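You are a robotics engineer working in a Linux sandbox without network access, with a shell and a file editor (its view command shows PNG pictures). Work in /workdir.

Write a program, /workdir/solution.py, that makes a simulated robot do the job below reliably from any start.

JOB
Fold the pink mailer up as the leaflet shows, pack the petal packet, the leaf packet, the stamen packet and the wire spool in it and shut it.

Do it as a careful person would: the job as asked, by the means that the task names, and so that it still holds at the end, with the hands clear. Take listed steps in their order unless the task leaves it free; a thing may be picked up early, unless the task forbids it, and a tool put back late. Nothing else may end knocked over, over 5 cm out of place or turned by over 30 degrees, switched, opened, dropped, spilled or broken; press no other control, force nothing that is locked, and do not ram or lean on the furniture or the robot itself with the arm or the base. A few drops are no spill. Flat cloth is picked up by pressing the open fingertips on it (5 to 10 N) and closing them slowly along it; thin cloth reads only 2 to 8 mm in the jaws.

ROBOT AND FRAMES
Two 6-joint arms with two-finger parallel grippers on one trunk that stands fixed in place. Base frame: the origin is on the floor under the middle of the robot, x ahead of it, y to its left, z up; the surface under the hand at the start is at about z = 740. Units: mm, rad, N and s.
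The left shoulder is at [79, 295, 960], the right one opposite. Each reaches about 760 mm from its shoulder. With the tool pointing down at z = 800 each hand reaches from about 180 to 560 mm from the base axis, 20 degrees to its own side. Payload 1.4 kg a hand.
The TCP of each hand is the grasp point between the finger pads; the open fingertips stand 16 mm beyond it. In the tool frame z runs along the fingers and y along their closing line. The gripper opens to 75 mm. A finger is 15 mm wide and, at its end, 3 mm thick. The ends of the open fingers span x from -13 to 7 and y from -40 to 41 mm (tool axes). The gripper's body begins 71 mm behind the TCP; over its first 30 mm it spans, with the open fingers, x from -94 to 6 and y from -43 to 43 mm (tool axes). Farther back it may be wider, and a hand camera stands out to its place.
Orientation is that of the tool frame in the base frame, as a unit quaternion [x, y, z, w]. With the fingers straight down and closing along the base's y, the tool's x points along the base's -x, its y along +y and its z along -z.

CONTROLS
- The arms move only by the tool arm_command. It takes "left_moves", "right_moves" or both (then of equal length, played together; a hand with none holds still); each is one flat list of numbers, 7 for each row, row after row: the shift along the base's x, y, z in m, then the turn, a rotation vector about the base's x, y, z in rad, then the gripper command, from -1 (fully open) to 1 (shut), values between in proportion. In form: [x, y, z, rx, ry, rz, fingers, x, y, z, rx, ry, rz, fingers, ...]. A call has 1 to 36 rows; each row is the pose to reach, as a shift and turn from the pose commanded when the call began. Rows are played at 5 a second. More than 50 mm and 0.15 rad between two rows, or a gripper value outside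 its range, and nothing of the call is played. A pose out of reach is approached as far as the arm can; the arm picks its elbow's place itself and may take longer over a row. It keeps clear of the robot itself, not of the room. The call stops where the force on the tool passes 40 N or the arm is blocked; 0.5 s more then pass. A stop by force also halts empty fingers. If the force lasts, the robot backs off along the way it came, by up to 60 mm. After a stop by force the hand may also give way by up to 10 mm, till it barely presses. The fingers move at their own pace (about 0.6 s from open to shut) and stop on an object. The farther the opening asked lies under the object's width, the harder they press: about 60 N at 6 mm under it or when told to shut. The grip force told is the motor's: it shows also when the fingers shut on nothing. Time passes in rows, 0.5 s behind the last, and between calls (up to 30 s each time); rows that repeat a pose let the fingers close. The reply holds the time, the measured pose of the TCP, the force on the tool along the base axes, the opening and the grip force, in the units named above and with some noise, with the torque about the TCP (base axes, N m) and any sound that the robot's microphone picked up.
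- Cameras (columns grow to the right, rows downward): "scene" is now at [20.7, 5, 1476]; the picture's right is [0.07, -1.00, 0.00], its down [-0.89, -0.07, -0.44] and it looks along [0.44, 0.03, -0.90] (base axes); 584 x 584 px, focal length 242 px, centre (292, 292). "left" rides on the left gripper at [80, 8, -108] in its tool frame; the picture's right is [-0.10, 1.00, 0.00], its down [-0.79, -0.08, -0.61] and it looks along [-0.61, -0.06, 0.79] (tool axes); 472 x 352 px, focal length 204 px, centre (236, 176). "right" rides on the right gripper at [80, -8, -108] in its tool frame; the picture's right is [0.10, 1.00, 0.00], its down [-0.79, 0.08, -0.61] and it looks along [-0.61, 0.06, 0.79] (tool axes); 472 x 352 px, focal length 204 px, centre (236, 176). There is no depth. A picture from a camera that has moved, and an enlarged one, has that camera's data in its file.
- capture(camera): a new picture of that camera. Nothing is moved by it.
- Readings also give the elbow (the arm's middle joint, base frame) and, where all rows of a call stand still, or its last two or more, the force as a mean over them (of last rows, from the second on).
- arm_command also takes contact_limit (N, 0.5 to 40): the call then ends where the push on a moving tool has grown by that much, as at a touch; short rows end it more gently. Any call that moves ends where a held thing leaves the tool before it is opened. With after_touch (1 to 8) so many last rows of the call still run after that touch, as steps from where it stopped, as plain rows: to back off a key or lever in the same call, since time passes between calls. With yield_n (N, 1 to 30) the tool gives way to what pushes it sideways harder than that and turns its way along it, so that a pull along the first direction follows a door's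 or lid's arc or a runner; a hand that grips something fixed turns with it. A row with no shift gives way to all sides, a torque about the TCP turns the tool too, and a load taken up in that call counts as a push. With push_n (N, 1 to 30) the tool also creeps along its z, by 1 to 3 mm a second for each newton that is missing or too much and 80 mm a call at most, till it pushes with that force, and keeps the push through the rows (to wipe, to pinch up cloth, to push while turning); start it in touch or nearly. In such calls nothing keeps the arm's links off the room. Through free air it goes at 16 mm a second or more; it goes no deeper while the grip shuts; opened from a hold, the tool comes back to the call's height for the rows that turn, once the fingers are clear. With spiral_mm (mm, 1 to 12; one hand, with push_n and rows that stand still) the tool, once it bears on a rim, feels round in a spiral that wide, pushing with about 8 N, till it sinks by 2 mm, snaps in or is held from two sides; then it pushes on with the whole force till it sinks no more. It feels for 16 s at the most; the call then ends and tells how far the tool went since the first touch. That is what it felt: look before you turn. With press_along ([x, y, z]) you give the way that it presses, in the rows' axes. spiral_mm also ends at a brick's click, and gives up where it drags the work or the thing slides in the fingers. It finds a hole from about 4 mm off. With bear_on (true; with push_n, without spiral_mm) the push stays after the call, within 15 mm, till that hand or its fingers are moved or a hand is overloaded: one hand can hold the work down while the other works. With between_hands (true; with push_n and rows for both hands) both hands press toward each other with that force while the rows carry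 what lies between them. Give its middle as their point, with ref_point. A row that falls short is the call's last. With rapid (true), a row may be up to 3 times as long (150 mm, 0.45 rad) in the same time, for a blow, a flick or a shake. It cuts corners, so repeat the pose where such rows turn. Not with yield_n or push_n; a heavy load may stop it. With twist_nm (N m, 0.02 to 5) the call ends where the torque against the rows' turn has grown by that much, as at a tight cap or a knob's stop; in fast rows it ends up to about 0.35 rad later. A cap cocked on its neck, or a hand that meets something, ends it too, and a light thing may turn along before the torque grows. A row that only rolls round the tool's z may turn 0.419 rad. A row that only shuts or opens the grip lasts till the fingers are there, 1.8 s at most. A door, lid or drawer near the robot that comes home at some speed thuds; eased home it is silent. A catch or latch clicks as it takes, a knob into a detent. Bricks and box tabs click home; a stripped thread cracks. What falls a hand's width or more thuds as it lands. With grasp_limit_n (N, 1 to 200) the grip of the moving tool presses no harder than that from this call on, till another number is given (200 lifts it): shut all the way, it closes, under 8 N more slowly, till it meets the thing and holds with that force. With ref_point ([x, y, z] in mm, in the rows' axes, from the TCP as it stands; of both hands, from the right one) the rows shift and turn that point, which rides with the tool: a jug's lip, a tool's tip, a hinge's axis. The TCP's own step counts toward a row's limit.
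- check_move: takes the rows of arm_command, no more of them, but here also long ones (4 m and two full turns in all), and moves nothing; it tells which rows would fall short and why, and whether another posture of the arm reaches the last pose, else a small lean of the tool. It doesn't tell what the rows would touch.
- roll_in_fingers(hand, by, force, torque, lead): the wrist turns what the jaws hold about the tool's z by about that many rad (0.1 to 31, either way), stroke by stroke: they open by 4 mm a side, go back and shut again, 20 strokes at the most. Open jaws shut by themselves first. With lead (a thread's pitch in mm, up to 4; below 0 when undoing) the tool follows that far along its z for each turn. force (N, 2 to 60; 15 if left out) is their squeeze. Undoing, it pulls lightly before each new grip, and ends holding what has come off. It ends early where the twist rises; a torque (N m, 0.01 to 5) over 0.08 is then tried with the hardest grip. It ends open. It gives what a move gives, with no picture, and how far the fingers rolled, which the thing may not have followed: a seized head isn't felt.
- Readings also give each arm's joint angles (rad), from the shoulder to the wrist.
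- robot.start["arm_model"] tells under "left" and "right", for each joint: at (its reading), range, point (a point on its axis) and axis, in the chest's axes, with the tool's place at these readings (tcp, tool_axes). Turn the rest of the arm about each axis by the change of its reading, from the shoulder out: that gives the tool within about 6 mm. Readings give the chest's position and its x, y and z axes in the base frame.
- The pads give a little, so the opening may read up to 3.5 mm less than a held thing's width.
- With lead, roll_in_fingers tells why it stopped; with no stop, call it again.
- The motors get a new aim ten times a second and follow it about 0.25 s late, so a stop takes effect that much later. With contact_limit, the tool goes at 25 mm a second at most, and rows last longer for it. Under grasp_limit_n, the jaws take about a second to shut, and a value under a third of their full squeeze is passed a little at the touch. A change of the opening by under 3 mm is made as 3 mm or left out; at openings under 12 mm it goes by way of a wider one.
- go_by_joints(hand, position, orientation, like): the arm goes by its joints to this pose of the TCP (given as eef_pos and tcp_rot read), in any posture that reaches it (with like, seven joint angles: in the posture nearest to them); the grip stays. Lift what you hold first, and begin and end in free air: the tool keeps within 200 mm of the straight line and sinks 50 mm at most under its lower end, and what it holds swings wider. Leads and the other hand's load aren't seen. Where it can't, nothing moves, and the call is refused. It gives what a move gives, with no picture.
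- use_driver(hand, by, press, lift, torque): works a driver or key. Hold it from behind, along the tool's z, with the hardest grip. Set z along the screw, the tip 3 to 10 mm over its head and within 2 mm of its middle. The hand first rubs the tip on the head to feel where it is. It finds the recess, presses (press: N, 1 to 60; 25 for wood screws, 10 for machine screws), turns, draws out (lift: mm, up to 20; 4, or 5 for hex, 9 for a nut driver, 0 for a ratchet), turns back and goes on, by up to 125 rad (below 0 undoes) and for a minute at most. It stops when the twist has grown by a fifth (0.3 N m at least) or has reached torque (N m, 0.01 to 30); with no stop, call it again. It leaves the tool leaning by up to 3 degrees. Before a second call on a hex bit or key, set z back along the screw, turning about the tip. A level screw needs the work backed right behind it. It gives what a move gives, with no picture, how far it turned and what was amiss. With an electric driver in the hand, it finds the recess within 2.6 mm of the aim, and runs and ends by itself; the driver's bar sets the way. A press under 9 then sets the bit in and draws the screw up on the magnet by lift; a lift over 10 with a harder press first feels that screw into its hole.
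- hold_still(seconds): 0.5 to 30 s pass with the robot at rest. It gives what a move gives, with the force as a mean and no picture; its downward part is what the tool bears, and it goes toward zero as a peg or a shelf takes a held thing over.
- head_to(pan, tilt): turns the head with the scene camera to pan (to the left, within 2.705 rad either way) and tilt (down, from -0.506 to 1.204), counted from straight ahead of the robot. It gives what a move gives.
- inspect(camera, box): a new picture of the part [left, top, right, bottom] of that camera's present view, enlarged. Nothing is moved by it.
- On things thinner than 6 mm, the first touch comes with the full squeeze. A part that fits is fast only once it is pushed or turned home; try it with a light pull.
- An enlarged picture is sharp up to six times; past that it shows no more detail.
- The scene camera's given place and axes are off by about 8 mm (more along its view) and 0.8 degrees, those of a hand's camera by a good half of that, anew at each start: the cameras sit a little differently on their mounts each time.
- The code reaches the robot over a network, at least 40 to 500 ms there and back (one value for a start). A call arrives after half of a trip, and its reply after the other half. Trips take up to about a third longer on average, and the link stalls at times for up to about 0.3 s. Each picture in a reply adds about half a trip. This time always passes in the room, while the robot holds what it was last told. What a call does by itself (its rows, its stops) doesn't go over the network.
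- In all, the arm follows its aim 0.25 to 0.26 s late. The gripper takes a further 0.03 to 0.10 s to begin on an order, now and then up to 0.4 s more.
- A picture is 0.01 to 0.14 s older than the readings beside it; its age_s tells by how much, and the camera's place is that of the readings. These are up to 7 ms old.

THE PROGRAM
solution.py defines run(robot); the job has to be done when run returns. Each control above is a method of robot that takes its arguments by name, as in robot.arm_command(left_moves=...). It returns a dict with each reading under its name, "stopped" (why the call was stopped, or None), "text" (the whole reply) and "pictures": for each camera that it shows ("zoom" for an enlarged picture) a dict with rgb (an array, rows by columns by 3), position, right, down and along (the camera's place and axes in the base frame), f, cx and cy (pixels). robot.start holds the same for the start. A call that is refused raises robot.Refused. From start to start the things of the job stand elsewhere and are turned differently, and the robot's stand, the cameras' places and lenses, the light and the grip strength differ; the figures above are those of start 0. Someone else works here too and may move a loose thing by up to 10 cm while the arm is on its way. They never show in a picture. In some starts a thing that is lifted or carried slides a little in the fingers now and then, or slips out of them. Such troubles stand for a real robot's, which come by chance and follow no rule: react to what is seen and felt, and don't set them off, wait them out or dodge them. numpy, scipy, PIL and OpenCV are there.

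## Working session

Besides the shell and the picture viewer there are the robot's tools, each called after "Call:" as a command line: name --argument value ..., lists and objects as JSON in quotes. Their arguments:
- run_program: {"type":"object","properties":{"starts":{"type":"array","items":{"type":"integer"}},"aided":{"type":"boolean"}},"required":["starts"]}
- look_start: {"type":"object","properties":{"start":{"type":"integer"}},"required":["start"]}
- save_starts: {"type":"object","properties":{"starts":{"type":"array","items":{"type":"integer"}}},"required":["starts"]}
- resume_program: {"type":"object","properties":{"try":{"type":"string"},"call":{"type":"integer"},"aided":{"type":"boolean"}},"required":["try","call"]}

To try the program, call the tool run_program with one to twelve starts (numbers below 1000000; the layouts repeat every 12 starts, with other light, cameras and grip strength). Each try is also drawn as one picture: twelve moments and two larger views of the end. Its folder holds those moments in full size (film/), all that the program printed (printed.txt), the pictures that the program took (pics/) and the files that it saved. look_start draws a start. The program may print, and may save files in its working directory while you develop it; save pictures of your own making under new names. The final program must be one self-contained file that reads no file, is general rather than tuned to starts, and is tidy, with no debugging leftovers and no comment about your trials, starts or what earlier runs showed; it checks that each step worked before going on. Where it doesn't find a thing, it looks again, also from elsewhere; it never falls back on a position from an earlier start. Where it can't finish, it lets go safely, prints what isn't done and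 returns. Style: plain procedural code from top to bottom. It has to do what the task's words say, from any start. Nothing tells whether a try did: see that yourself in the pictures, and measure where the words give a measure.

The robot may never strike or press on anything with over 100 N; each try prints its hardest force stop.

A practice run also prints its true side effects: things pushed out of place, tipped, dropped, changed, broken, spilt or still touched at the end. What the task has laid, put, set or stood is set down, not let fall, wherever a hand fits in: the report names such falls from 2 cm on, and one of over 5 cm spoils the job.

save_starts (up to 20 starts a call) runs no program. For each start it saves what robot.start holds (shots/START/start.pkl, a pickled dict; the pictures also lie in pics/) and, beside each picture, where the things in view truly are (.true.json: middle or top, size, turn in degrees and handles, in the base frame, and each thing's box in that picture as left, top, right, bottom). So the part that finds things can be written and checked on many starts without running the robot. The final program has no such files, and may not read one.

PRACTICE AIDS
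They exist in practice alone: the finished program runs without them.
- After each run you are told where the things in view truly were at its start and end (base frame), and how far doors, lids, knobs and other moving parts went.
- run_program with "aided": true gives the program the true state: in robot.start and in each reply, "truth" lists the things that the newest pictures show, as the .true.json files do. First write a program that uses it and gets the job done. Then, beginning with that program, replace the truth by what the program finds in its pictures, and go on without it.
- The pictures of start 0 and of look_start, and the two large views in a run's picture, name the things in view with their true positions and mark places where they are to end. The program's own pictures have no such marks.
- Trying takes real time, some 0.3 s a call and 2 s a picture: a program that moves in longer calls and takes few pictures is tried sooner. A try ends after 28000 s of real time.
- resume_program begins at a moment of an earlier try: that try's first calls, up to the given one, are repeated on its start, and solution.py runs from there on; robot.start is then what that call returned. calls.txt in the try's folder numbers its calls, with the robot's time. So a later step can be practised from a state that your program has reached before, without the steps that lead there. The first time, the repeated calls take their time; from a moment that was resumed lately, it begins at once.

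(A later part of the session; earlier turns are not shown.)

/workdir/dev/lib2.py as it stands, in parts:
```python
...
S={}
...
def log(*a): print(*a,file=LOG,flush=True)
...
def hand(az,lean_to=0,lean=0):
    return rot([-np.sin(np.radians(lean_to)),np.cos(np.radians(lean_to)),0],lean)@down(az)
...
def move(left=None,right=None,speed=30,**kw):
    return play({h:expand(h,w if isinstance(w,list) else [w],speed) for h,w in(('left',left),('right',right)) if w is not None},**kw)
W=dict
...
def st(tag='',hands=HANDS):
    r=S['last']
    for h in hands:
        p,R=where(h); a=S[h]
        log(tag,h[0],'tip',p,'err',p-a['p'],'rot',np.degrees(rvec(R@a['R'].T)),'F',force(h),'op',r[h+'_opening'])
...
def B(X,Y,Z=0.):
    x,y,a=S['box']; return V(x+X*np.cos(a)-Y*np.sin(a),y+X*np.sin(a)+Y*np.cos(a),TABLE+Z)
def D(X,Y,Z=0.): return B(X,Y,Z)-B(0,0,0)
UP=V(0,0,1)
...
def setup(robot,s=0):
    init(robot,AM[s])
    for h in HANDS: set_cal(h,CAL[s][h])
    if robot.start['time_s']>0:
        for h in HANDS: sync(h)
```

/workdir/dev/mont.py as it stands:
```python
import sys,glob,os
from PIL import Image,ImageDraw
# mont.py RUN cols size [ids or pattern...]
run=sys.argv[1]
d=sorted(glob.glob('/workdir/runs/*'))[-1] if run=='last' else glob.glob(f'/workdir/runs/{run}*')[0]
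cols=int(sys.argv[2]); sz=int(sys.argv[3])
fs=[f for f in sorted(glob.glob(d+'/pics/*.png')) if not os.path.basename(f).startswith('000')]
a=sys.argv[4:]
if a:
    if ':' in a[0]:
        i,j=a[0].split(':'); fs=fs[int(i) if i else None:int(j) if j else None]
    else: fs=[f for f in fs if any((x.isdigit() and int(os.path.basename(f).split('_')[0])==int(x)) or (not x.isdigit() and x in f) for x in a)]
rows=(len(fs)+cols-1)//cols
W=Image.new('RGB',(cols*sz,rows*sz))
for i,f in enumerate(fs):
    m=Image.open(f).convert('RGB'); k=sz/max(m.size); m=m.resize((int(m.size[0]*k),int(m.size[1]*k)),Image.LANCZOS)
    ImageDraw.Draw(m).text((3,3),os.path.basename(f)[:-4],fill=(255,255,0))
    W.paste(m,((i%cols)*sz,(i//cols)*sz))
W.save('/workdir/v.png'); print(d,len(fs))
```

```bash
cd /workdir; cat dev/lib2.py; cat dev/e6.py; cat dev/mk.sh dev/lg.sh
```

```text
import numpy as np, cv2
from scipy.spatial.transform import Rotation as Rot
np.set_printoptions(precision=1, suppress=True, linewidth=200)
TABLE=740.0
TIP=np.array([0,0,16.0])
HANDS=('left','right')
KP=np.array([80,80,80,10,10,10.])
BAND=np.array([5.5,20,14.5,12,12,11.5])/1000
BIAS=np.array([0,-2,-2,0,0,0])/1000
S={}
def V(*a): return np.array(a,float)
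def unit(v): v=np.asarray(v,float); return v/np.linalg.norm(v)
def rot(axis,deg): return Rot.from_rotvec(unit(axis)*np.radians(deg)).as_matrix()
def rvec(R): return Rot.from_matrix(R).as_rotvec()
def down(az=0):
    return rot([0,0,1],az)@np.diag([-1.,1,-1])
def frame(z,y):
    z=unit(z); y=np.asarray(y,float); y=unit(y-z*(y@z)); return np.column_stack([np.cross(y,z),y,z])
J6=[0,1,3,4,5,6]
def arm_model(start,h):
    m=start['arm_model'][h]
    return dict(at=np.array(m['at'])[J6],rng=np.clip(np.array(m['range'])[J6]+[.06,-.06],[[-9],[-9],[.3],[-9],[-9],[-9]],9),pt=np.array(m['point'])[J6]+[0,0,960.],
                ax=np.array([unit(m['axis'][j]) for j in J6]),tcp=np.array(m['tcp'])+[0,0,960.],R=Rot.from_matrix(np.array(m['tool_axes']).T).as_matrix())
def rodr(a,t):
    K=np.array([[0,-a[2],a[1]],[a[2],0,-a[0]],[-a[1],a[0],0]]); return np.eye(3)+np.sin(t)*K+(1-np.cos(t))*K@K
def fk(m,q,jac=False):
    R=np.eye(3); t=np.zeros(3); ax=[]; pt=[]
    for j in range(6):
        ax.append(R@m['ax'][j]); pt.append(R@m['pt'][j]+t)
        Rj=rodr(m['ax'][j],q[j]-m['at'][j])
        t=t+R@(m['pt'][j]-Rj@m['pt'][j]); R=R@Rj
    Rt=R@m['R']; p=R@m['tcp']+t+Rt@TIP
    if not jac: return p,Rt
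    ax=np.array(ax); pt=np.array(pt)
    return p,Rt,np.vstack([np.cross(ax,p-pt).T,ax.T]),pt
def ik(m,p,R,q):
    q=np.array(q,float); W=np.array([1,1,1,200,200,200.])
    for _ in range(60):
        pp,RR,J,_=fk(m,q,True)
        e=np.r_[p-pp,Rot.from_matrix(R@RR.T).as_rotvec()]*W
        if np.linalg.norm(e)<0.02: break
        J=J*W[:,None]
        d=np.linalg.solve(J.T@J+25*np.eye(6),J.T@e)
        q=np.clip(q+d*min(1,0.3/np.abs(d).max()),m['rng'][:,0],m['rng'][:,1])
    return q,np.linalg.norm(e)
FLEX=0.125/KP; BACK=-0.0017
LOG=open('log.txt','w') if __name__!='__main__' else None
def log(*a): print(*a,file=LOG,flush=True)
def grav(m,q):
    p,R,J,pt=fk(m,q,True); ax=J[3:].T
    com=np.array([(pt[1]+pt[2])/2,(pt[2]+pt[3])/2,(pt[3]+pt[4])/2,(pt[4]+pt[5])/2,pt[5]+R@[0,0,45]]); w=np.array([1.4,1.0,.45,.4,.75])*9.81/1000
    arm=np.array([(w[max(j-1,0):,None]*(com[max(j-1,0):]-pt[j])).sum(0) for j in range(6)])
    return ax[:,1]*arm[:,0]-ax[:,0]*arm[:,1]
def true_model(m,x):
    x=np.array(x); Rb=Rot.from_rotvec(x[15:18]).as_matrix(); o=m['pt'][0]
    return dict(at=m['at']-x[:6],rng=m['rng'],pt=(m['pt']-o)@Rb.T+o+x[12:15],ax=m['ax']@Rb.T,tcp=Rb@(m['tcp']-o)+o+x[12:15],R=Rb@m['R'])
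def where(h):
    a=S[h]; q=joints(h); return fk(a['t'],q+FLEX*grav(a['m'],q)+BACK*a['s'])
def set_cal(h,x):
    a=S[h]; a['t']=true_model(a['m'],x); a['x']=np.array(x); a['qd']=joints(h)+FLEX*grav(a['m'],joints(h)); a['p'],a['R']=fk(a['t'],a['qd'])
def hand(az,lean_to=0,lean=0):
    return rot([-np.sin(np.radians(lean_to)),np.cos(np.radians(lean_to)),0],lean)@down(az)
def read(h,r=None):
    r=r or S['last']
    R=Rot.from_quat(r[h+'_tcp_rot']).as_matrix()
    return np.array(r[h+'_eef_pos'])+R@TIP,R
def joints(h): return np.array(S['last'][h+'_joint angles'])[J6]
def init(robot,model=None):
    S['robot']=robot; S['last']=robot.start
    for h in HANDS:
        m=arm_model(model or robot.start,h); q=joints(h); p,R=read(h)
        S[h]=dict(m=m,qc=q.copy(),cmd=(p,R),qd=q.copy(),p=p,R=R,g=robot.start[h+'_opening'],F=V(0,0,0),at=V(0,0,0),s=np.zeros(6))
def expand(h,way,speed):
    a=S[h]; out=[]; p0,R0,g0,F0,q,at=a['p'],a['R'],a['g'],a['F'],a['qd'],a['at']
    for w in way:
        p,R,g,F=np.asarray(w.get('p',p0),float),w.get('R',R0),w.get('g',g0),np.asarray(w.get('F',F0),float)
        at=np.asarray(w.get('at',at),float); rv=rvec(R@R0.T); sp=w.get('v',speed)
        n=w.get('n') or int(max(1,np.ceil(np.linalg.norm(p-p0)/sp),np.ceil(np.linalg.norm(rv)/min(0.13,sp*0.008))))
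        for k in range(1,n+1):
            pk,Rk=p0+(p-p0)*k/n,Rot.from_rotvec(rv*k/n).as_matrix()@R0
            q,e=ik(a['t'],pk,Rk,q)
            if e>3: log('UNREACHABLE',h,pk,round(e),q*10); assert e<25
            out.append(dict(qd=q,p=pk,R=Rk,g=g,at=at,F=F0+(F-F0)*k/n))
        p0,R0,g0,F0=p,R,g,F
    return out
def compensate(h,rows):
    a=S[h]; q=a['qd']; s=a['s'].copy(); m=a['m']
    for r in rows:
        s=np.clip(s+(r['qd']-q)/0.0015,-1,1); q=r['qd']
        J=fk(m,q,True)[2]
        r['s']=s; r['qc']=np.clip(q-FLEX*grav(m,q)+s*(BAND-BACK)+BIAS+J.T@np.r_[r['F'],np.cross(r['R']@r['at'],r['F'])]/1000*(1/KP+FLEX),m['rng'][:,0]-0.05,m['rng'][:,1]+0.05)
def tcp(c): return c[0]-c[1]@TIP
def play(rows,**kw):
    n=max(len(v) for v in rows.values())
    for h in rows: rows[h]+=[dict(rows[h][-1]) for _ in range(n-len(rows[h]))]; compensate(h,rows[h])
    fine={h:[] for h in rows}
    for i in range(n):
        prev={h:(fine[h][-1] if fine[h] else S[h]) for h in rows}; k=1
        for h in rows:
            c=rows[h][i]['cmd']=fk(S[h]['m'],rows[h][i]['qc'])
            k=max(k,np.linalg.norm(tcp(c)-tcp(prev[h]['cmd']))/46,np.linalg.norm(rvec(c[1]@prev[h]['cmd'][1].T))/0.14)
        k=int(np.ceil(k))
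        for h in rows:
            for j in range(1,k):
                qc=prev[h]['qc']+(rows[h][i]['qc']-prev[h]['qc'])*j/k
                fine[h].append(dict(rows[h][i],qc=qc,cmd=fk(S[h]['m'],qc)))
            fine[h].append(rows[h][i])
    for i in range(0,len(fine[h]),36):
        args={}
        for h in rows:
            c0=S[h]['cmd']
            args[h+'_moves']=[float(x) for r in fine[h][i:i+36] for x in [*(tcp(r['cmd'])-tcp(c0))/1000,*rvec(r['cmd'][1]@c0[1].T),np.clip(1-2*r['g']/75,-1,1)]]
        r=S['last']=S['robot'].arm_command(**args,**kw)
        for h in rows: S[h].update(fine[h][i:i+36][-1])
        extra=[l for l in r['text'].splitlines() if not l.startswith(('time_s','left_','right_','chest','head pan','left joints','right joints'))]
        if extra: log('NOTE',r['time_s'],extra)
    return r
def move(left=None,right=None,speed=30,**kw):
    return play({h:expand(h,w if isinstance(w,list) else [w],speed) for h,w in(('left',left),('right',right)) if w is not None},**kw)
W=dict
def force(h):
    a=S[h]; q=joints(h); J=fk(a['m'],q,True)[2][:3]/1000
    w=1/(KP*BAND)
    return np.linalg.lstsq(J.T*w[:,None],(a['qc']-BIAS-a['s']*BAND-q)*KP*w,rcond=None)[0]
def st(tag='',hands=HANDS):
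    r=S['last']
    for h in hands:
        p,R=where(h); a=S[h]
        log(tag,h[0],'tip',p,'err',p-a['p'],'rot',np.degrees(rvec(R@a['R'].T)),'F',force(h),'op',r[h+'_opening'])
def proj(c,P):
    d=np.asarray(P,float)-c['position']; z=d@c['along']
    return np.stack([c['cx']+c['f']*(d@c['right'])/z,c['cy']+c['f']*(d@c['down'])/z],-1)
def zoom(P,mm):
    if 'scene' not in S: S['scene']=S['robot'].start['pictures'].get('scene') or S['robot'].capture(camera='scene')['pictures']['scene']
    c=S['scene']
    u,v=proj(c,P); s=mm*c['f']/np.linalg.norm(np.asarray(P)-c['position'])/2
    r=S['robot'].inspect(camera='scene',box=[int(u-s),int(v-s),int(u+s),int(v+s)])
    angles(r); return r
def angles(r):
    log('   ',{t['name'].replace('pink mailer ',''):t['now'] for t in r.get('truth',[]) if 'now' in t and abs(t['now'])>0.5},[(t['centre'],t['yaw'],t['tilt']) for t in r.get('truth',[]) if t['name']=='pink mailer'])

def B(X,Y,Z=0.):
    x,y,a=S['box']; return V(x+X*np.cos(a)-Y*np.sin(a),y+X*np.sin(a)+Y*np.cos(a),TABLE+Z)
def D(X,Y,Z=0.): return B(X,Y,Z)-B(0,0,0)
UP=V(0,0,1)
def arc(hinge,out,r,a0,a1,step=10,F=0,T=0,**kw):
    way=[]
    for a in np.linspace(a0,a1,int(abs(a1-a0)/step+.99)+1):
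        e=out*np.cos(np.radians(a))+UP*np.sin(np.radians(a)); t=-out*np.sin(np.radians(a))+UP*np.cos(np.radians(a))
        way.append(W(p=hinge+r*e,F=-F*e+T*t,**kw))
    return way
def lag(h):
    a=S[h]; log('   lag',h[0],(a['qc']-joints(h))*1000,'Fread',S['last'][h+'_wrist_force'],S['last'][h+'_ft_torque'])
def tbox(r):
    for t in r.get('truth',[]):
        if t['name']=='pink mailer': S['box']=[t['centre'][0],t['centre'][1],np.radians(t['yaw'])]

def sync(h):
    a=S[h]; p,R=read(h)
    r=S['last']=S['robot'].go_by_joints(hand=h,position=[float(v) for v in p-R@TIP],orientation=Rot.from_matrix(R).as_quat().tolist(),like=S['last'][h+'_joint angles'])
    a['cmd']=(p,R); a['qc']=ik(a['m'],p,R,joints(h))[0]; a['s']=np.zeros(6); a['F']=V(0,0,0); set_cal(h,a['x'])
def setup(robot,s=0):
    init(robot,AM[s])
    for h in HANDS: set_cal(h,CAL[s][h])
    if robot.start['time_s']>0:
        for h in HANDS: sync(h)
def run(robot):
    setup(robot); Z=lambda:zoom(B(-100,0,20),300); S['box']=[367,82,np.radians(-88)]; tbox(Z())
    RR=hand(20,-90,35); RL=hand(0,90,60)
    move(left=W(p=B(-260,0,50),R=RL,g=0),right=W(p=B(45,0,60),R=RR,g=0))
    move(left=[W(p=B(-240,0,8)),W(p=B(-240,0,3),n=2)],right=[W(p=B(45,0,12)),W(p=B(45,0,2),n=2),W(F=[0,0,-20],n=3)],speed=15); st('down')
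    for x,z in((-200,4),(-175,8),(-150,15),(-138,28)):
        r=move(left=[W(p=B(x,0,z),v=8),W(n=1)]); st(x,['left']); angles(r)
    Z()
    H=B(-98.3,0,1.5); out=D(-1,0)
    def tip(a,T):
        a=np.radians(a); e=out*np.cos(a)+UP*np.sin(a); t=-out*np.sin(a)+UP*np.cos(a)
        return W(p=H+50*e-4*t,F=T*t)
    for amax,hold in((90,0),(90,20),(120,0),(120,0),(145,0),(165,0)):
        r=move(left=[tip(a,3*(a-35)/(amax-35)) for a in np.linspace(40,amax,8)]+[W(n=1)],speed=10); st(amax,['left']); angles(r)
        if hold: angles(robot.hold_still(seconds=hold))
        if amax>130: Z()
        r=move(left=[tip(a,0) for a in np.linspace(amax,40,6)],speed=20); angles(r)
    angles(robot.hold_still(seconds=20)); Z()
#!/bin/bash
cd /workdir/dev; cat "$@" > ../solution.py
#!/bin/bash
d=$(ls -d /workdir/runs/* | tail -1); cat $d/log.txt $d/printed.txt 2>/dev/null; date
```

Call:
resume_program --try "010_start0" --call 21 --aided true

```text
start 0: the program ran to its end; ended at 136 s after 28 calls; force stops 0; side effects: kit box is still touched; picture: runs/011_start0/film.png
truly, at the start (base frame, mm): pink mailer middle [365.0, 81.0, 741.0], turned -89.0 degrees; petal packet middle [385.0, 404.0, 749.0], turned -99.0 degrees; pink mailer inside top [369.0, 81.0, 743.0], turned -89.0 degrees; leaf packet middle [489.0, 312.0, 748.0], turned 140.0 degrees; stamen packet middle [276.0, -341.0, 748.0], turned 123.0 degrees; wire spool middle [445.0, -329.0, 748.0], turned -89.0 degrees; pink mailer left outer wall middle [362.0, 211.0, 741.0], turned to -0.0 degrees (shut 90.0, open 0.0); pink mailer left wall top middle [361.0, 246.0, 741.0], turned to 0.0 degrees (shut 90.0, open 0.0); pink mailer left front ear middle [276.0, 199.0, 741.0], turned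 to -0.0 degrees (shut 90.0, open 0.0); pink mailer left inner wall middle [361.0, 280.0, 741.0], turned to 0.0 degrees (shut 90.0, open 0.0); pink mailer left back ear middle [449.0, 203.0, 741.0], turned to 0.0 degrees (shut 90.0, open 0.0); pink mailer right front ear middle [282.0, -41.0, 741.0], turned to -0.0 degrees (shut 90.0, open 0.0); pink mailer front wall middle [278.0, 79.0, 741.0], turned to 0.0 degrees (shut 90.0, open 0.0); pink mailer right wall top middle [369.0, -84.0, 741.0], turned to 0.0 degrees (shut 90.0, open 0.0); pink mailer right outer wall middle [368.0, -49.0, 741.0], turned to -0.0 degrees (shut 90.0, open 0.0); pink mailer right inner wall middle [370.0, -118.0, 741.0], turned to 0.0 degrees (shut 90.0, open 0.0)
truly, at the end (base frame, mm): pink mailer middle [367.0, 82.0, 741.0], turned -88.0 degrees; petal packet middle [391.0, 356.0, 749.0], turned -99.0 degrees; pink mailer inside top [371.0, 83.0, 743.0], turned -88.0 degrees; leaf packet middle [489.0, 312.0, 748.0], turned 140.0 degrees; stamen packet middle [276.0, -341.0, 748.0], turned 123.0 degrees; pink mailer left outer wall middle [364.0, 186.0, 773.0], turned to 81.2 degrees (shut 90.0, open 0.0); pink mailer left wall top middle [363.0, 191.0, 807.0], turned to 0.8 degrees (shut 90.0, open 0.0); pink mailer right outer wall middle [371.0, -48.0, 742.0], turned to 0.0 degrees (shut 90.0, open 0.0); pink mailer left inner wall middle [364.0, 178.0, 839.0], turned to 33.0 degrees (shut 90.0, open 0.0); pink mailer left back ear middle [450.0, 205.0, 742.0], turned to 0.0 degrees (shut 90.0, open 0.0); pink mailer front wall middle [279.0, 80.0, 741.0], turned to 0.0 degrees (shut 90.0, open 0.0); pink mailer left front ear middle [276.0, 200.0, 742.0], turned to 0.1 degrees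 (shut 90.0, open 0.0); pink mailer right front ear middle [284.0, -40.0, 742.0], turned to 0.0 degrees (shut 90.0, open 0.0); pink mailer back wall middle [455.0, 85.0, 741.0], turned to 0.0 degrees (shut 90.0, open 0.0); pink mailer right wall top middle [372.0, -82.0, 742.0], turned to -0.0 degrees (shut 90.0, open 0.0); pink mailer right back ear middle [457.0, -35.0, 742.0], turned to 0.0 degrees (shut 90.0, open 0.0)
truly, parts that move: pink mailer left outer wall turns from 90 (shut) to 0 (open) degrees: -0 at the start, -0.2 to 142 on the way, 81.2 at the end; pink mailer left wall top turns from 90 (shut) to 0 (open) degrees: 0 at the start, 0 to 12.9 on the way, 0.8 at the end; pink mailer left front ear turns from 90 (shut) to 0 (open) degrees: -0 at the start, -0 to 0.1 on the way, 0.1 at the end; pink mailer left inner wall turns from 90 (shut) to 0 (open) degrees: 0 at the start, 0 to 69.6 on the way, 33 at the end; pink mailer left back ear turns from 90 (shut) to 0 (open) degrees: 0 at the start, 0 to 0 on the way, 0 at the end; pink mailer right front ear turns from 90 (shut) to 0 (open) degrees: -0 at the start, -0 to -0 on the way, 0 at the end; pink mailer front wall turns from 90 (shut) to 0 (open) degrees: 0 at the start, 0 to 0.1 on the way, 0 at the end; pink mailer right wall top turns from 90 (shut) to 0 (open) degrees: 0 at the start, 0 to 0 on the way, -0 at the end
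```

```bash
cd /workdir; dev/lg.sh
```

```text
    {'left inner wall': 35.0, 'left wall top': 1.3} [([367.0, 82.0, 742.0], -88.0, 0)]
down l tip [357.4 320.1 750. ] err [-1.3 -1.8  7. ] rot [-0.3  1.3  0.2] F [ 0.7  0.5 -0.8] op 0.0
down r tip [363.5  34.5 738. ] err [-5.1 -2.6 -4. ] rot [-1.1  1.  -0.1] F [  0.8  -0.1 -21. ] op 0.0
-200 l tip [358.3 281.4 749.6] err [-1.7 -0.5  5.6] rot [-0.2  1.3  0.3] F [ 0.6 -0.4 -1.1] op 0.0
    {'left inner wall': 35.0, 'left wall top': 1.3} [([367.0, 82.0, 741.0], -88.0, 0)]
-175 l tip [357.7 259.7 748.2] err [-3.2  2.8  0.2] rot [0.4 1.  0.2] F [ 0.5 -2.1 -1.1] op 0.0
    {'left inner wall': 40.6, 'left wall top': 2.5, 'left outer wall': 2.9} [([367.0, 82.0, 741.0], -88.0, 0)]
-150 l tip [361.  242.9 748.1] err [-0.8 11.  -6.9] rot [ 2.2 -0.4  0. ] F [ 0.  -5.4 -1.2] op 0.0
    {'left wall top': 2.6, 'left inner wall': 35.1, 'left outer wall': 13.6} [([367.0, 82.0, 741.0], -88.0, 0)]
-138 l tip [361.7 227.3 761.8] err [-0.5  7.4 -6.2] rot [ 1.9 -0.1 -0.2] F [ 0.3 -3.1 -0.1] op 0.0
    {'left wall top': 1.9, 'left outer wall': 31.9, 'left inner wall': 33.2} [([367.0, 82.0, 741.0], -88.0, 0)]
    {'left wall top': 1.9, 'left outer wall': 32.2, 'left inner wall': 33.2} [([367.0, 82.0, 741.0], -88.0, 0)]
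90 l tip [361.2 179.5 793.4] err [-2.2 -4.8  1.9] rot [-0.8  0.6 -0.3] F [ 0.4 -0.7  0.8] op 0.0
    {'left wall top': 1.3, 'left outer wall': 93.5, 'left inner wall': 33.1} [([367.0, 82.0, 741.0], -88.0, 0)]
    {'left wall top': 1.2, 'left outer wall': 45.4, 'left inner wall': 33.1} [([367.0, 82.0, 741.0], -88.0, 0)]
90 l tip [359.3 178.2 792.9] err [-4.1 -6.1  1.4] rot [-1.1  0.8  0. ] F [-0.4  0.1  1.1] op 0.0
    {'left wall top': 1.1, 'left outer wall': 94.8, 'left inner wall': 33.1} [([367.0, 82.0, 741.0], -88.0, 0)]
    {'left wall top': 1.1, 'left outer wall': 95.7, 'left inner wall': 33.1} [([367.0, 82.0, 741.0], -88.0, 0)]
    {'left wall top': 1.1, 'left outer wall': 54.3, 'left inner wall': 33.1} [([367.0, 82.0, 741.0], -88.0, 0)]
120 l tip [359.1 158.5 783.7] err [-5.2 -0.2 -3.1] rot [ 0.1  0.9 -0.3] F [ 0.7 -2.7 -1.3] op 0.0
    {'left wall top': 1.0, 'left outer wall': 118.5, 'left inner wall': 33.1} [([367.0, 82.0, 741.0], -88.0, 0)]
    {'left wall top': 1.0, 'left outer wall': 60.6, 'left inner wall': 33.1} [([367.0, 82.0, 741.0], -88.0, 0)]
120 l tip [359.2 156.7 784.8] err [-5.2 -2.  -2. ] rot [ 0.   0.8 -0.4] F [ 0.6 -1.4 -0.6] op 0.0
    {'left wall top': 1.0, 'left outer wall': 119.7, 'left inner wall': 33.1} [([367.0, 82.0, 741.0], -88.0, 0)]
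    {'left wall top': 0.9, 'left outer wall': 64.0, 'left inner wall': 33.1} [([367.0, 82.0, 741.0], -88.0, 0)]
145 l tip [360.6 141.9 773.3] err [-4.3  0.3 -0.1] rot [-0.5  1.   0.3] F [ 0.1 -2.7 -3.6] op 0.0
    {'left outer wall': 140.8, 'left wall top': 0.9, 'left inner wall': 33.1} [([367.0, 82.0, 741.0], -88.0, 0)]
    {'left outer wall': 140.9, 'left wall top': 0.9, 'left inner wall': 33.1} [([367.0, 82.0, 741.0], -88.0, 0)]
    {'left wall top': 0.8, 'left outer wall': 75.6, 'left inner wall': 33.0} [([367.0, 82.0, 741.0], -88.0, 0)]
165 l tip [360.  140.8 771.7] err [-5.2  7.8 13.4] rot [-1.2  4.1  2.1] F [  2.8 -11.1 -10.3] op 0.0
    {'left outer wall': 142.0, 'left wall top': 0.8, 'left inner wall': 33.0} [([367.0, 82.0, 741.0], -88.0, 0)]
    {'left outer wall': 142.0, 'left wall top': 0.8, 'left inner wall': 33.0} [([367.0, 82.0, 741.0], -88.0, 0)]
    {'left outer wall': 81.2, 'left wall top': 0.8, 'left inner wall': 33.0} [([367.0, 82.0, 741.0], -88.0, 0)]
    {'left outer wall': 81.2, 'left wall top': 0.8, 'left inner wall': 33.0} [([367.0, 82.0, 741.0], -88.0, 0)]
    {'left outer wall': 81.2, 'left wall top': 0.8, 'left inner wall': 33.0} [([367.0, 82.0, 741.0], -88.0, 0)]
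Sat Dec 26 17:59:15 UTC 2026
```

```bash
cd /workdir
python3 dev/mont.py last 4 400; cat runs/011_start0/calls.txt | tail -32
```

```text
/workdir/runs/011_start0 7
18 37.0 s arm_command
19 38.3 s arm_command
20 41.0 s arm_command
21 41.4 s inspect
22 42.7 s go_by_joints
23 43.8 s go_by_joints
24 44.1 s capture
25 44.6 s inspect
26 48.7 s arm_command
27 51.5 s arm_command
28 53.8 s arm_command
29 55.7 s arm_command
30 57.5 s arm_command
31 59.1 s arm_command
32 59.5 s inspect
33 62.3 s arm_command
34 64.6 s arm_command
35 67.2 s arm_command
36 88.1 s hold_still
37 90.2 s arm_command
38 92.8 s arm_command
39 94.9 s arm_command
40 97.5 s arm_command
41 99.6 s arm_command
42 103.7 s arm_command
43 104.1 s inspect
44 106.4 s arm_command
45 110.5 s arm_command
46 111.0 s inspect
47 114.2 s arm_command
48 135.1 s hold_still
49 135.4 s inspect
```

View /workdir/v.png

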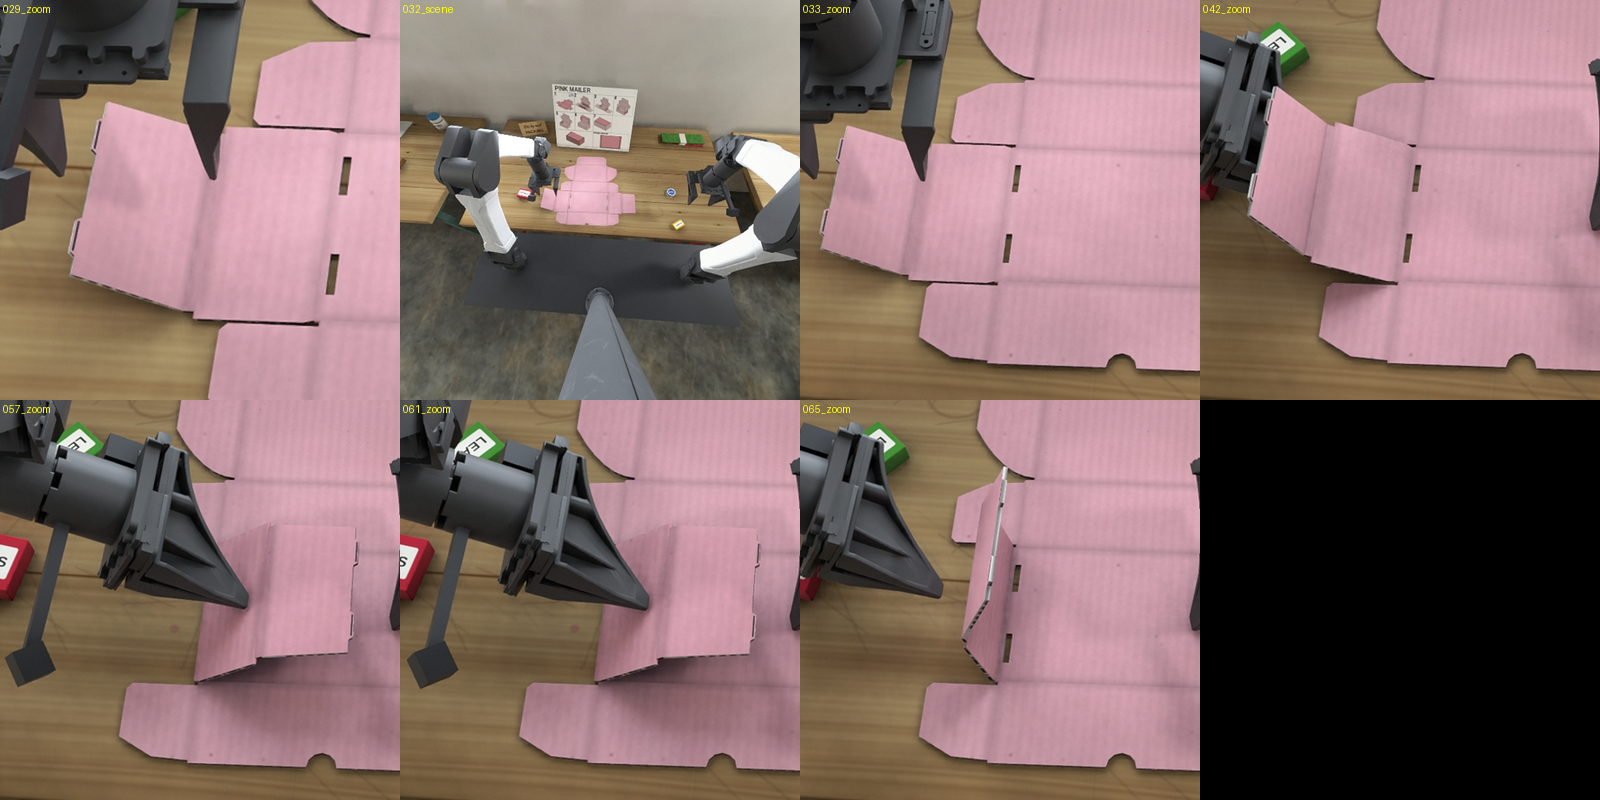

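View /workdir/start0/pics/000_scene.png

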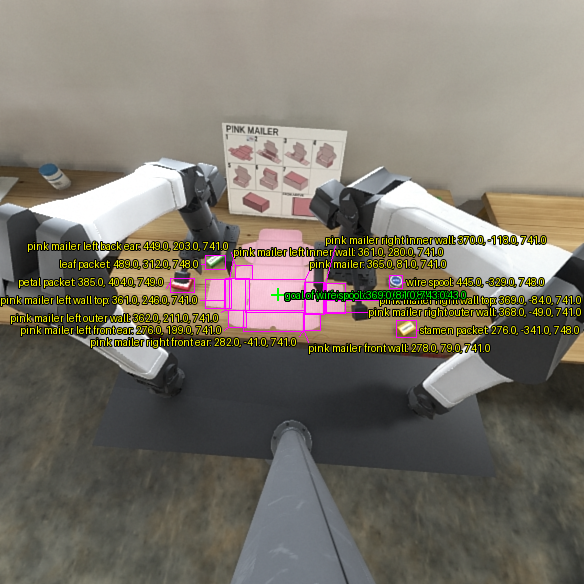

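```bash
cd /workdir/dev; cat > e7.py <<'E'
def run(robot):
    setup(robot); S['box']=[367,82,np.radians(-88)]
    move(right=[W(p=B(45,0,2),R=hand(20,-90,35),n=2),W(F=[0,0,-20],n=3)],speed=15); st('down')
    H=B(-98.3,0,1.5); out=D(-1,0); RL=hand(0,90,60)
    def tip(a,T):
        a=np.radians(a); e=out*np.cos(a)+UP*np.sin(a); t=-out*np.sin(a)+UP*np.cos(a)
        return W(p=H+50*e-4*t,F=T*t,R=RL,g=0)
    def ang(r): return [t['now'] for t in r['truth'] if 'left outer' in t['name']]
    for amax,hold in((100,0),(100,5),(100,15),(100,30),(100,60),(100,120)):
        r=move(left=[tip(a,2*(a-35)/(amax-35)) for a in np.linspace(40,amax,6)]+[W(n=1)],speed=15); a0=ang(r)
        for k in range(0,hold,30): r=robot.hold_still(seconds=min(30,hold))
        a1=ang(r)
        r=move(left=[tip(a,0) for a in np.linspace(amax,40,4)],speed=25); log(hold,a0,a1,ang(r),r['time_s'])
    for k in range(2): log(ang(robot.hold_still(seconds=20)))
E
./mk.sh lib2.py cal_const.py e7.py
```

```text
(no output)
```

Call:
resume_program --try "011_start0" --call 32 --aided true

```text
start 0: the program ran to its end; ended at 368 s after 26 calls; force stops 0; side effects: kit box is still touched; picture: runs/012_start0/film.png
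truly, at the start (base frame, mm): pink mailer middle [365.0, 81.0, 741.0], turned -89.0 degrees; petal packet middle [385.0, 404.0, 749.0], turned -99.0 degrees; pink mailer inside top [369.0, 81.0, 743.0], turned -89.0 degrees; leaf packet middle [489.0, 312.0, 748.0], turned 140.0 degrees; stamen packet middle [276.0, -341.0, 748.0], turned 123.0 degrees; wire spool middle [445.0, -329.0, 748.0], turned -89.0 degrees; pink mailer left outer wall middle [362.0, 211.0, 741.0], turned to -0.0 degrees (shut 90.0, open 0.0); pink mailer left wall top middle [361.0, 246.0, 741.0], turned to 0.0 degrees (shut 90.0, open 0.0); pink mailer left front ear middle [276.0, 199.0, 741.0], turned to -0.0 degrees (shut 90.0, open 0.0); pink mailer left inner wall middle [361.0, 280.0, 741.0], turned to 0.0 degrees (shut 90.0, open 0.0); pink mailer left back ear middle [449.0, 203.0, 741.0], turned to 0.0 degrees (shut 90.0, open 0.0); pink mailer right front ear middle [282.0, -41.0, 741.0], turned to -0.0 degrees (shut 90.0, open 0.0); pink mailer front wall middle [278.0, 79.0, 741.0], turned to 0.0 degrees (shut 90.0, open 0.0); pink mailer right wall top middle [369.0, -84.0, 741.0], turned to 0.0 degrees (shut 90.0, open 0.0); pink mailer right outer wall middle [368.0, -49.0, 741.0], turned to -0.0 degrees (shut 90.0, open 0.0); pink mailer right inner wall middle [370.0, -118.0, 741.0], turned to 0.0 degrees (shut 90.0, open 0.0)
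truly, at the end (base frame, mm): pink mailer middle [368.0, 79.0, 741.0], turned -88.0 degrees; petal packet middle [391.0, 356.0, 749.0], turned -99.0 degrees; pink mailer inside top [372.0, 80.0, 743.0], turned -88.0 degrees; leaf packet middle [489.0, 312.0, 748.0], turned 140.0 degrees; stamen packet middle [276.0, -341.0, 748.0], turned 123.0 degrees; pink mailer left wall top middle [363.0, 213.0, 798.0], turned to 0.7 degrees (shut 90.0, open 0.0); pink mailer left outer wall middle [364.0, 195.0, 768.0], turned to 57.4 degrees (shut 90.0, open 0.0); pink mailer left inner wall middle [363.0, 215.0, 831.0], turned to 32.8 degrees (shut 90.0, open 0.0); pink mailer right outer wall middle [372.0, -50.0, 742.0], turned to 0.3 degrees (shut 90.0, open 0.0); pink mailer left back ear middle [450.0, 202.0, 742.0], turned to -0.0 degrees (shut 90.0, open 0.0); pink mailer front wall middle [280.0, 76.0, 742.0], turned to 0.0 degrees (shut 90.0, open 0.0); pink mailer left front ear middle [277.0, 196.0, 742.0], turned to 0.1 degrees (shut 90.0, open 0.0); pink mailer right front ear middle [285.0, -43.0, 742.0], turned to 0.4 degrees (shut 90.0, open 0.0); pink mailer back wall middle [456.0, 83.0, 741.0], turned to 0.0 degrees (shut 90.0, open 0.0); pink mailer right wall top middle [373.0, -85.0, 742.0], turned to -0.0 degrees (shut 90.0, open 0.0); pink mailer right back ear middle [458.0, -37.0, 742.0], turned to 0.4 degrees (shut 90.0, open 0.0)
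truly, parts that move: pink mailer left outer wall turns from 90 (shut) to 0 (open) degrees: -0 at the start, -0 to 100.5 on the way, 57.4 at the end; pink mailer left wall top turns from 90 (shut) to 0 (open) degrees: 0 at the start, 0 to 2.6 on the way, 0.7 at the end; pink mailer left front ear turns from 90 (shut) to 0 (open) degrees: -0 at the start, -0 to 0.1 on the way, 0.1 at the end; pink mailer left inner wall turns from 90 (shut) to 0 (open) degrees: 0 at the start, 0 to 40.6 on the way, 32.8 at the end; pink mailer left back ear turns from 90 (shut) to 0 (open) degrees: 0 at the start, 0 to 0 on the way, -0 at the end; pink mailer right front ear turns from 90 (shut) to 0 (open) degrees: -0 at the start, -0 to 0.6 on the way, 0.4 at the end; pink mailer front wall turns from 90 (shut) to 0 (open) degrees: 0 at the start, 0 to 0.1 on the way, 0 at the end; pink mailer right wall top turns from 90 (shut) to 0 (open) degrees: 0 at the start, 0 to 0 on the way, -0 at the end
```

```bash
cd /workdir; dev/lg.sh
```

```text
down l tip [361.3 226.9 761. ] err [-0.1  0.2 -0.3] rot [ 0.1  0.  -0. ] F [-0.3 -0.3  0.2] op 0.0
down r tip [363.8  32.7 737.9] err [-4.8 -4.3 -4.1] rot [-0.2  0.3  0. ] F [ -0.    0.  -22.4] op 0.0
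0 [98.8] [98.8] [48.1] 67.8
5 [99.9] [100.0] [56.3] 77.8
15 [99.7] [100.0] [57.1] 98.0
30 [100.0] [100.5] [57.4] 132.9
60 [97.2] [98.1] [57.4] 198.7
120 [98.4] [99.1] [57.4] 326.1
[57.4]
[57.4]
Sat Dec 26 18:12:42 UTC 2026
```

```bash
cd /workdir/dev
cat cal_const.py | cut -c1-600; cat vis0.py; cat a9.py; cat e5.py
```

```text
CAL={0: {"scene": [-12.3842, 7.0498, -4.6258, -0.0102, -0.0153, -0.011], "left": [-0.005, -0.0111, 0.0107, -0.025, -0.0227, -0.0125, -2.7725, -0.2947, 0.4624, 0.0016, 0.0048, 0.0002, -0.8115, 1.4345, -2.4612, 0.0003, -0.0205, 0.0004], "right": [-0.0071, -0.0078, -0.0145, 0.0086, -0.0014, -0.0034, -2.7595, -0.5677, 0.9155, 0.0063, 0.0024, 0.0003, -3.7152, 3.0674, -9.4602, 0.0028, -0.0244, -0.0006]}, 5: {"scene": [-3.5535, -9.7439, -16.9098, 0.0199, 0.0032, -0.0004], "left": [-0.0101, -0.0064, -0.0038, -0.1066, -0.0117, 0.0119, 1.446, 0.2544, -2.1879, 0.0008, -0.0024, -0.0001, -25.0927, -2.743, 
AM={0: {'arm_model': {'left': {'at': [0.24347, 0.18047, 0.0, 1.74952, 1.21073, 1.58005, 0.23562], 'range': [[-2.58309, 3.01942], [-1.53589, 2.05949], [0.0, 0.0], [0.03491, 3.05433], [-1.53589, 1.53589], [0.03491, 3.10669], [-2.05949, 2.05949]], 'point': [[60.0, 300.0, -40.9], [79.4, 295.2, 0.0], [79.4, 295.2, 0.0], [125.4, 283.7, 259.7], [368.5, 223.3, 229.8], [406.9, 213.8, 155.8], [368.6, 223.7, 120.5]], 'axis': [[0.0, 0.0, -1.0], [0.2411, 0.9705, 0.0], [0.0, 0.0, 0.0], [0.2411, 0.9705, 0.0], [0.2411, 0.9705, 0.0], [0.9705, -0.2411, 0.0008], [-0.0031, -0.0089, 1.0]], 'slides': [False, False,
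from scipy.optimize import least_squares
from scipy.ndimage import map_coordinates
HALF=[(10.5,-118),(94.8,-118),(94.8,-116.5),(122,-114.6),(146,-100.8),(146,-63),(142.5,-59.5),(161.2,-57.8),(161.2,-53.8),(227.6,-50.4),(227.6,50.4),(161.2,53.8),(161.2,57.8),(142.5,59.5),(146,63),(146,101.3),(122,115.6),(94.8,117.5),(86.8,122),(99,124.6),(114.2,134.7),(126.8,149),(140.2,168.5),(140.2,203.7),(86.8,222.6),(86.8,229.6),(81.8,229.6),(81.8,266.5),(79.2,276),(72.2,283.6),(62,286.6)]
OUTLINE=np.array(HALF+[(-x,y) for x,y in HALF[::-1]])
def outline_points(step=4):
    P=[];N=[];I=[]
    for i in range(len(OUTLINE)-1):
        a,b=OUTLINE[i],OUTLINE[i+1]; L=np.linalg.norm(b-a)
        if L<9 or (abs(abs(a[1])-58.6)<1 and abs(abs(b[1])-58.6)<1): continue
        for t in np.arange(3,L-2.9,step):
            p=a+(b-a)*t/L
            if abs(p[0])>227 and 15<abs(p[1])<44: continue
            P.append(p); N.append([(b-a)[1]/L,-(b-a)[0]/L]); I.append(i)
    return np.array(P),np.array(N),np.array(I)
def pinkness(rgb):
    f=cv2.GaussianBlur(rgb.astype(np.float32),(0,0),0.6)+8
    r,b=np.log(f[...,0]/f[...,1]),np.log(f[...,2]/f[...,1])
    m=(r>0.13)&(r<0.5)&(b>-0.17)&(b<0.2)&(f[...,0]>100)&(r-abs(b)>0.12)
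    r0,b0=np.median(r[m]),np.median(b[m])
    return b-b0,r-r0,f
def moved(c,x,about=None):
    R=Rot.from_rotvec(x[3:6]).as_matrix(); o=c['position'] if about is None else about
    return dict(c,position=o+R@(c['position']-o)+x[:3],right=R@c['right'],down=R@c['down'],along=R@c['along'])
def to_base(pose,P,z):
    c,s=np.cos(pose[2]),np.sin(pose[2]); P=np.asarray(P,float)
    return np.stack([pose[0]+c*P[...,0]-s*P[...,1],pose[1]+s*P[...,0]+c*P[...,1],np.broadcast_to(z,P.shape[:-1])],-1)
def find_edges(c,pose,reach):
    P,N,I=outline_points()
    out=to_base([0,0,pose[2]],N,0); top=to_base(pose,P,743.)
    facing=((c['position']-top)*out).sum(1)>0
    X=to_base(pose,P,np.where(facing,740.5,743.))
    uv=proj(c,X); t=proj(c,X+np.cross([0,0,1],out))-uv; n=np.c_[t[:,1],-t[:,0]]; n/=np.linalg.norm(n,axis=1)[:,None]
    n*=np.sign(((proj(c,X+out)-uv)*n).sum(1))[:,None]
    pk,pr,f=pinkness(c['rgb']); s=np.arange(-reach-4,reach+4.01,0.5)
    xy=uv[:,None]+n[:,None]*s[None,:,None]-0.5
    smp=lambda a:map_coordinates(a,[xy[...,1],xy[...,0]],order=1,cval=np.nan)
    k=smp(pk); kr=smp(pr); B=smp(f[...,2]); Rr=smp(f[...,0])
    ok=np.zeros(len(P),bool); d=np.zeros(len(P))
    for i in range(len(P)):
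        g=np.nan_to_num((B[i,6:-10]-B[i,10:-6])*(k[i,2:-14]>-0.12)*(abs(kr[i,2:-14])<0.13)*(k[i,14:-2]<-0.25)*(kr[i,14:-2]>-0.16)*(Rr[i,2:-14]>70))
        j=g.argmax()
        if g[j]<15 or (X[i]-c['position'])@c['along']<20: continue
        b=B[i,j+3:j+14]
        if not np.isfinite(b).all(): continue
        w=np.clip(b[:-1]-b[1:],0,None)**2
        d[i]=(w*(s[j+3:j+13]+.25)).sum()/w.sum(); ok[i]=True
    return X[ok],(uv+n*d[:,None])[ok],n[ok],I[ok]
def fit_camera(c,pose,reaches=(24,16,8,4,3)):
    x=np.zeros(6)
    for reach in reaches:
        X,uv,n,I=find_edges(moved(c,x),pose,reach)
        res=lambda x:np.r_[((proj(moved(c,x),X)-uv)*n).sum(1),x[:3]/20,x[3:]/0.1]
        x=least_squares(res,x,loss='soft_l1' if reach>8 else 'cauchy',f_scale=reach/8,x_scale=[1,1,1,.005,.005,.005]).x
    r=res(x)[:-6]
    return x,r,X,uv,I
exec(open('a8.py').read().split('for s,(am,L)')[0])
import json
FLEX=0.125/KP; BACK=-0.0017
out={}
for s,(am,L) in cal.items():
  out[s]={}
  for h in HANDS:
    m=arm_model({'arm_model':am},h); D=[]
    for l in L:
        if l['tag']=='scene': out[s]['scene']=np.round(l['x'],4).tolist()
        if l['tag']!=h: continue
        p,R=l['r']; q,e=ik(m,p,R,m['at']); c=l['c']; c2=moved(c,l['x'])
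        A=lambda c:Rot.from_matrix(np.c_[c['right'],c['down'],c['along']]).as_matrix()
        D.append((q,R.T@(c['position']-p),R.T@A(c),c2['position'],A(c2),grav(m,q),l['s']))
    def res(x,full=False):
        o=[]
        for q,t,Rc,pc,Ac,g,sg in D:
            p,R=fk(m,q+x[:6]+FLEX*g+BACK*sg)
            Rb=Rot.from_rotvec(x[15:18]).as_matrix(); p=Rb@(p-m['pt'][0])+m['pt'][0]+x[12:15]; R=Rb@R
            dp=p+R@(t+x[6:9])-pc; dr=rvec(R@Rot.from_rotvec(x[9:12]).as_matrix()@Rc@Ac.T)
            o.append(np.r_[dp+np.cross(dr,-R@t),np.degrees(dr)*2.5])
        if full: return np.array(o)
        return np.r_[np.ravel(o),x[:6]/.1,x[6:9]/4,x[9:12]/.008,x[12:15]/20,x[15:]/.03]
    x=least_squares(res,np.zeros(18),x_scale='jac').x; r=res(x,True)
    print(s,h,np.sqrt((r**2).mean(0)),x[6:9]); out[s][h]=np.round(x,4).tolist()
open('cal_const.py','w').write('CAL='+json.dumps(out).replace('"0"','0').replace('"5"','5')+'\n')
# finger pictures
x=np.array(out[0]['left']); am=cal[0][0]; m=arm_model({'arm_model':am},'left'); ims=[]
for name,tip,R0,rv,axes,off in(('003',[331.6,60.5,992.7],frame([0,-1,0],[0,0,1]),[.2,3.3,1.5],0,-37.5),('003',[331.6,60.5,992.7],frame([0,-1,0],[0,0,1]),[.2,3.3,1.5],0,40),('008',[326.9,58.8,998.2],frame([0,-1,0],[1,0,0]),[.1,-.1,.2],1,0)):
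    R=Rot.from_rotvec(np.radians(rv)).as_matrix()@R0; q,e=ik(m,np.array(tip),R,m['at']); p,R=fk(m,q+x[:6]+FLEX*grav(m,q))
    Rb=Rot.from_rotvec(x[15:18]).as_matrix(); p=Rb@(p-m['pt'][0])+m['pt'][0]+x[12:15]; R=Rb@R
    c={k:np.array(v) for k,v in json.load(open(f'../runs/003_start0/pics/{name}_zoom.json')).items()}; c=moved(c,np.array(out[0]['scene']))
    im=cv2.imread(f'../runs/003_start0/pics/{name}_zoom.png'); k=3
    U,Z=np.meshgrid(np.arange(-100,100,1/k),np.arange(-150,15,1/k)); T=np.zeros(U.shape+(3,)); T[...,axes]=U; T[...,1-axes]=off; T[...,2]=Z
    uv=proj(c,p+T@R.T).astype(np.float32)-.5; o=cv2.remap(im,uv[...,0],uv[...,1],cv2.INTER_CUBIC); o=np.clip(o*1.5,0,255).astype(np.uint8)
    for u in range(-100,100,20): cv2.line(o,((u+100)*k,0),((u+100)*k,600),(0,255,255) if u==0 else (120,120,0))
    for z in range(-140,15,20): cv2.line(o,(0,(z+150)*k),(600,(z+150)*k),(0,255,255) if z==0 else (120,120,0))
    ims.append(o)
cv2.imwrite('../v.png',np.hstack(ims))
def roll_up(h,hinge,out,L,az,amax,Z,press=8,sq=4,step=5):
    log('TRY',h,press,sq,step)
    R0=hand(az); sg=np.sign(R0[:,1]@out); R0=frame(-UP,out*sg); ax=np.cross(out,UP)
    A=hinge+out*(L+5-75)+UP*3
    def pose(a,g=75): 
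        R=rot(ax,a)@R0; return W(p=A+R[:,1]*sg*g/2,R=R)
    w=pose(-2.3)
    move(**{h:[W(p=w['p']+UP*30,R=w['R'],g=75),W(p=w['p']+UP*5,v=12),W(p=w['p'],n=2),W(F=-UP*press,at=[0,-sg*15,0],n=3)]},grasp_limit_n=sq)
    move(**{h:[W(pose(-2.3,70),g=0,n=6)]}); st('shut',[h]); log('grip',S['last'][h+'_finger_force'])
    g=S['last'][h+'_opening']; d=g-L; a0=0
    for a in amax:
        way=[]
        for t in np.arange(a0+step,a+1,step):
            e=V(L*np.cos(np.radians(t))+d,L*np.sin(np.radians(t)))
            way.append(W(pose(np.degrees(np.arctan2(e[1],e[0]))-2.3,np.linalg.norm(e)),at=[0,-sg*36,0],n=1))
        r=move(**{h:way}); a0=a; log(a,'op',r[h+'_opening']); angles(r)
        if r[h+'_opening']<g-12: break
    move(**{h:[W(g=75,F=[0,0,0],n=4),W(p=S[h]['p']+S[h]['R']@[0,0,-30]),W(p=S[h]['p']+UP*40,R=R0)]}); tbox(Z())
def run(robot):
    init(robot); S['box']=[365,81,np.radians(-88.8)]
    for h in HANDS: set_cal(h,CAL[0][h])
    move(right=W(p=V(300,-350,900)))
    for press,sq,step in ((14,8,7),(22,15,7),(22,15,7)):
        roll_up('left',B(-164.6,0),D(-1,0),63,0,(14,28,42),lambda:zoom(B(-170,0,20),220),press,sq,step)
    move(left=W(p=V(300,350,900),R=hand(0)))
    for press,sq,step in ((14,8,7),(14,8,7)):
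        roll_up('right',B(94.8,82),D(1,0),51,0,(14,28,42),lambda:zoom(B(110,70,20),220),press,sq,step)
    for press,sq,step in ((22,15,7),):
        roll_up('right',B(94.8,-82),D(1,0),51,0,(14,28,42),lambda:zoom(B(110,-70,20),220),press,sq,step)
```

```bash
cd /workdir; cat shots/0/pics/*scene.true.json | python3 -c "
import json,sys
d=json.load(sys.stdin)
print(d if not isinstance(d,list) else d[:3])" | cut -c1-1500; ls shots/0 shots/0/pics; python3 - <<'E'
import pickle,numpy as np
s=pickle.load(open('/workdir/shots/0/start.pkl','rb'))
m=s['arm_model']['left']
for k in m: print(k,np.round(m[k],3).tolist())
E
```

```text
{'time_s': 0.0, 'things': [{'name': 'pink mailer', 'centre': [365.0, 81.0, 741.0], 'size': [196.0, 113.0, 3.0], 'yaw': -89.0, 'tilt': 0, 'foot_top_z': [740.0, 743.0], 'box': [245, 279, 305, 312]}, {'name': 'petal packet', 'centre': [385.0, 404.0, 749.0], 'size': [64.0, 46.0, 18.0], 'yaw': -99.0, 'tilt': 0, 'foot_top_z': [740.0, 758.0], 'box': [170, 278, 194, 292]}, {'name': 'pink mailer inside', 'top': [369.0, 81.0, 743.0], 'size': [152.0, 86.0], 'yaw': -89.0}, {'name': 'leaf packet', 'centre': [489.0, 312.0, 748.0], 'size': [60.0, 36.0, 17.0], 'yaw': 140.0, 'tilt': 0, 'foot_top_z': [740.0, 757.0], 'box': [205, 255, 225, 269]}, {'name': 'stamen packet', 'centre': [276.0, -341.0, 748.0], 'size': [50.0, 30.0, 17.0], 'yaw': 123.0, 'tilt': 0, 'foot_top_z': [740.0, 757.0], 'box': [396, 320, 416, 337]}, {'name': 'wire spool', 'centre': [445.0, -329.0, 748.0], 'size': [40.0, 40.0, 17.0], 'yaw': -89.0, 'tilt': 0, 'foot_top_z': [740.0, 757.0], 'box': [389, 275, 402, 288]}, {'name': 'pink mailer left outer wall', 'centre': [362.0, 211.0, 741.0], 'moves': 'turns', 'axis': [1.0, 0.02, 0.0], 'pivot': [363.0, 179.0, 741.0], 'now': -0.0, 'shut_open': [90.0, 0.0], 'box':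 [225, 278, 249, 310]}, {'name': 'pink mailer left wall top', 'centre': [361.0, 246.0, 741.0], 'moves': 'turns', 'axis': [1.0, 0.02, 0.0], 'pivot': [361.0, 242.0, 741.0], 'now': 0.0, 'shut_open': [90.0, 0.0], 'box': [224, 279, 231, 308]}, {'name': 'pink mailer left front ear', 'centre': [276.0, 199.0, 741.0], 'handles': [[279
shots/0:
pics
start.pkl

shots/0/pics:
000_left.json
000_left.png
000_left.true.json
000_right.json
000_right.png
000_right.true.json
000_scene.json
000_scene.png
000_scene.true.json
at [0.243, 0.18, 0.0, 1.75, 1.211, 1.58, 0.236]
range [[-2.583, 3.019], [-1.536, 2.059], [0.0, 0.0], [0.035, 3.054], [-1.536, 1.536], [0.035, 3.107], [-2.059, 2.059]]
point [[60.0, 300.0, -40.9], [79.4, 295.2, 0.0], [79.4, 295.2, 0.0], [125.4, 283.7, 259.7], [368.5, 223.3, 229.8], [406.9, 213.8, 155.8], [368.6, 223.7, 120.5]]
axis [[0.0, 0.0, -1.0], [0.241, 0.97, 0.0], [0.0, 0.0, 0.0], [0.241, 0.97, 0.0], [0.241, 0.97, 0.0], [0.97, -0.241, 0.001], [-0.003, -0.009, 1.0]]Traceback (most recent call last):
  File "<stdin>", line 4, in <module>
    return _wrapfunc(a, 'round', decimals=decimals, out=out)
    return _wrapit(obj, method, *args, **kwds)
    result = getattr(arr, method)(*args, **kwds)
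numpy._core._exceptions._UFuncOutputCastingError: Cannot cast ufunc 'multiply' output from dtype('float64') to dtype('bool') with casting rule 'same_kind'
```

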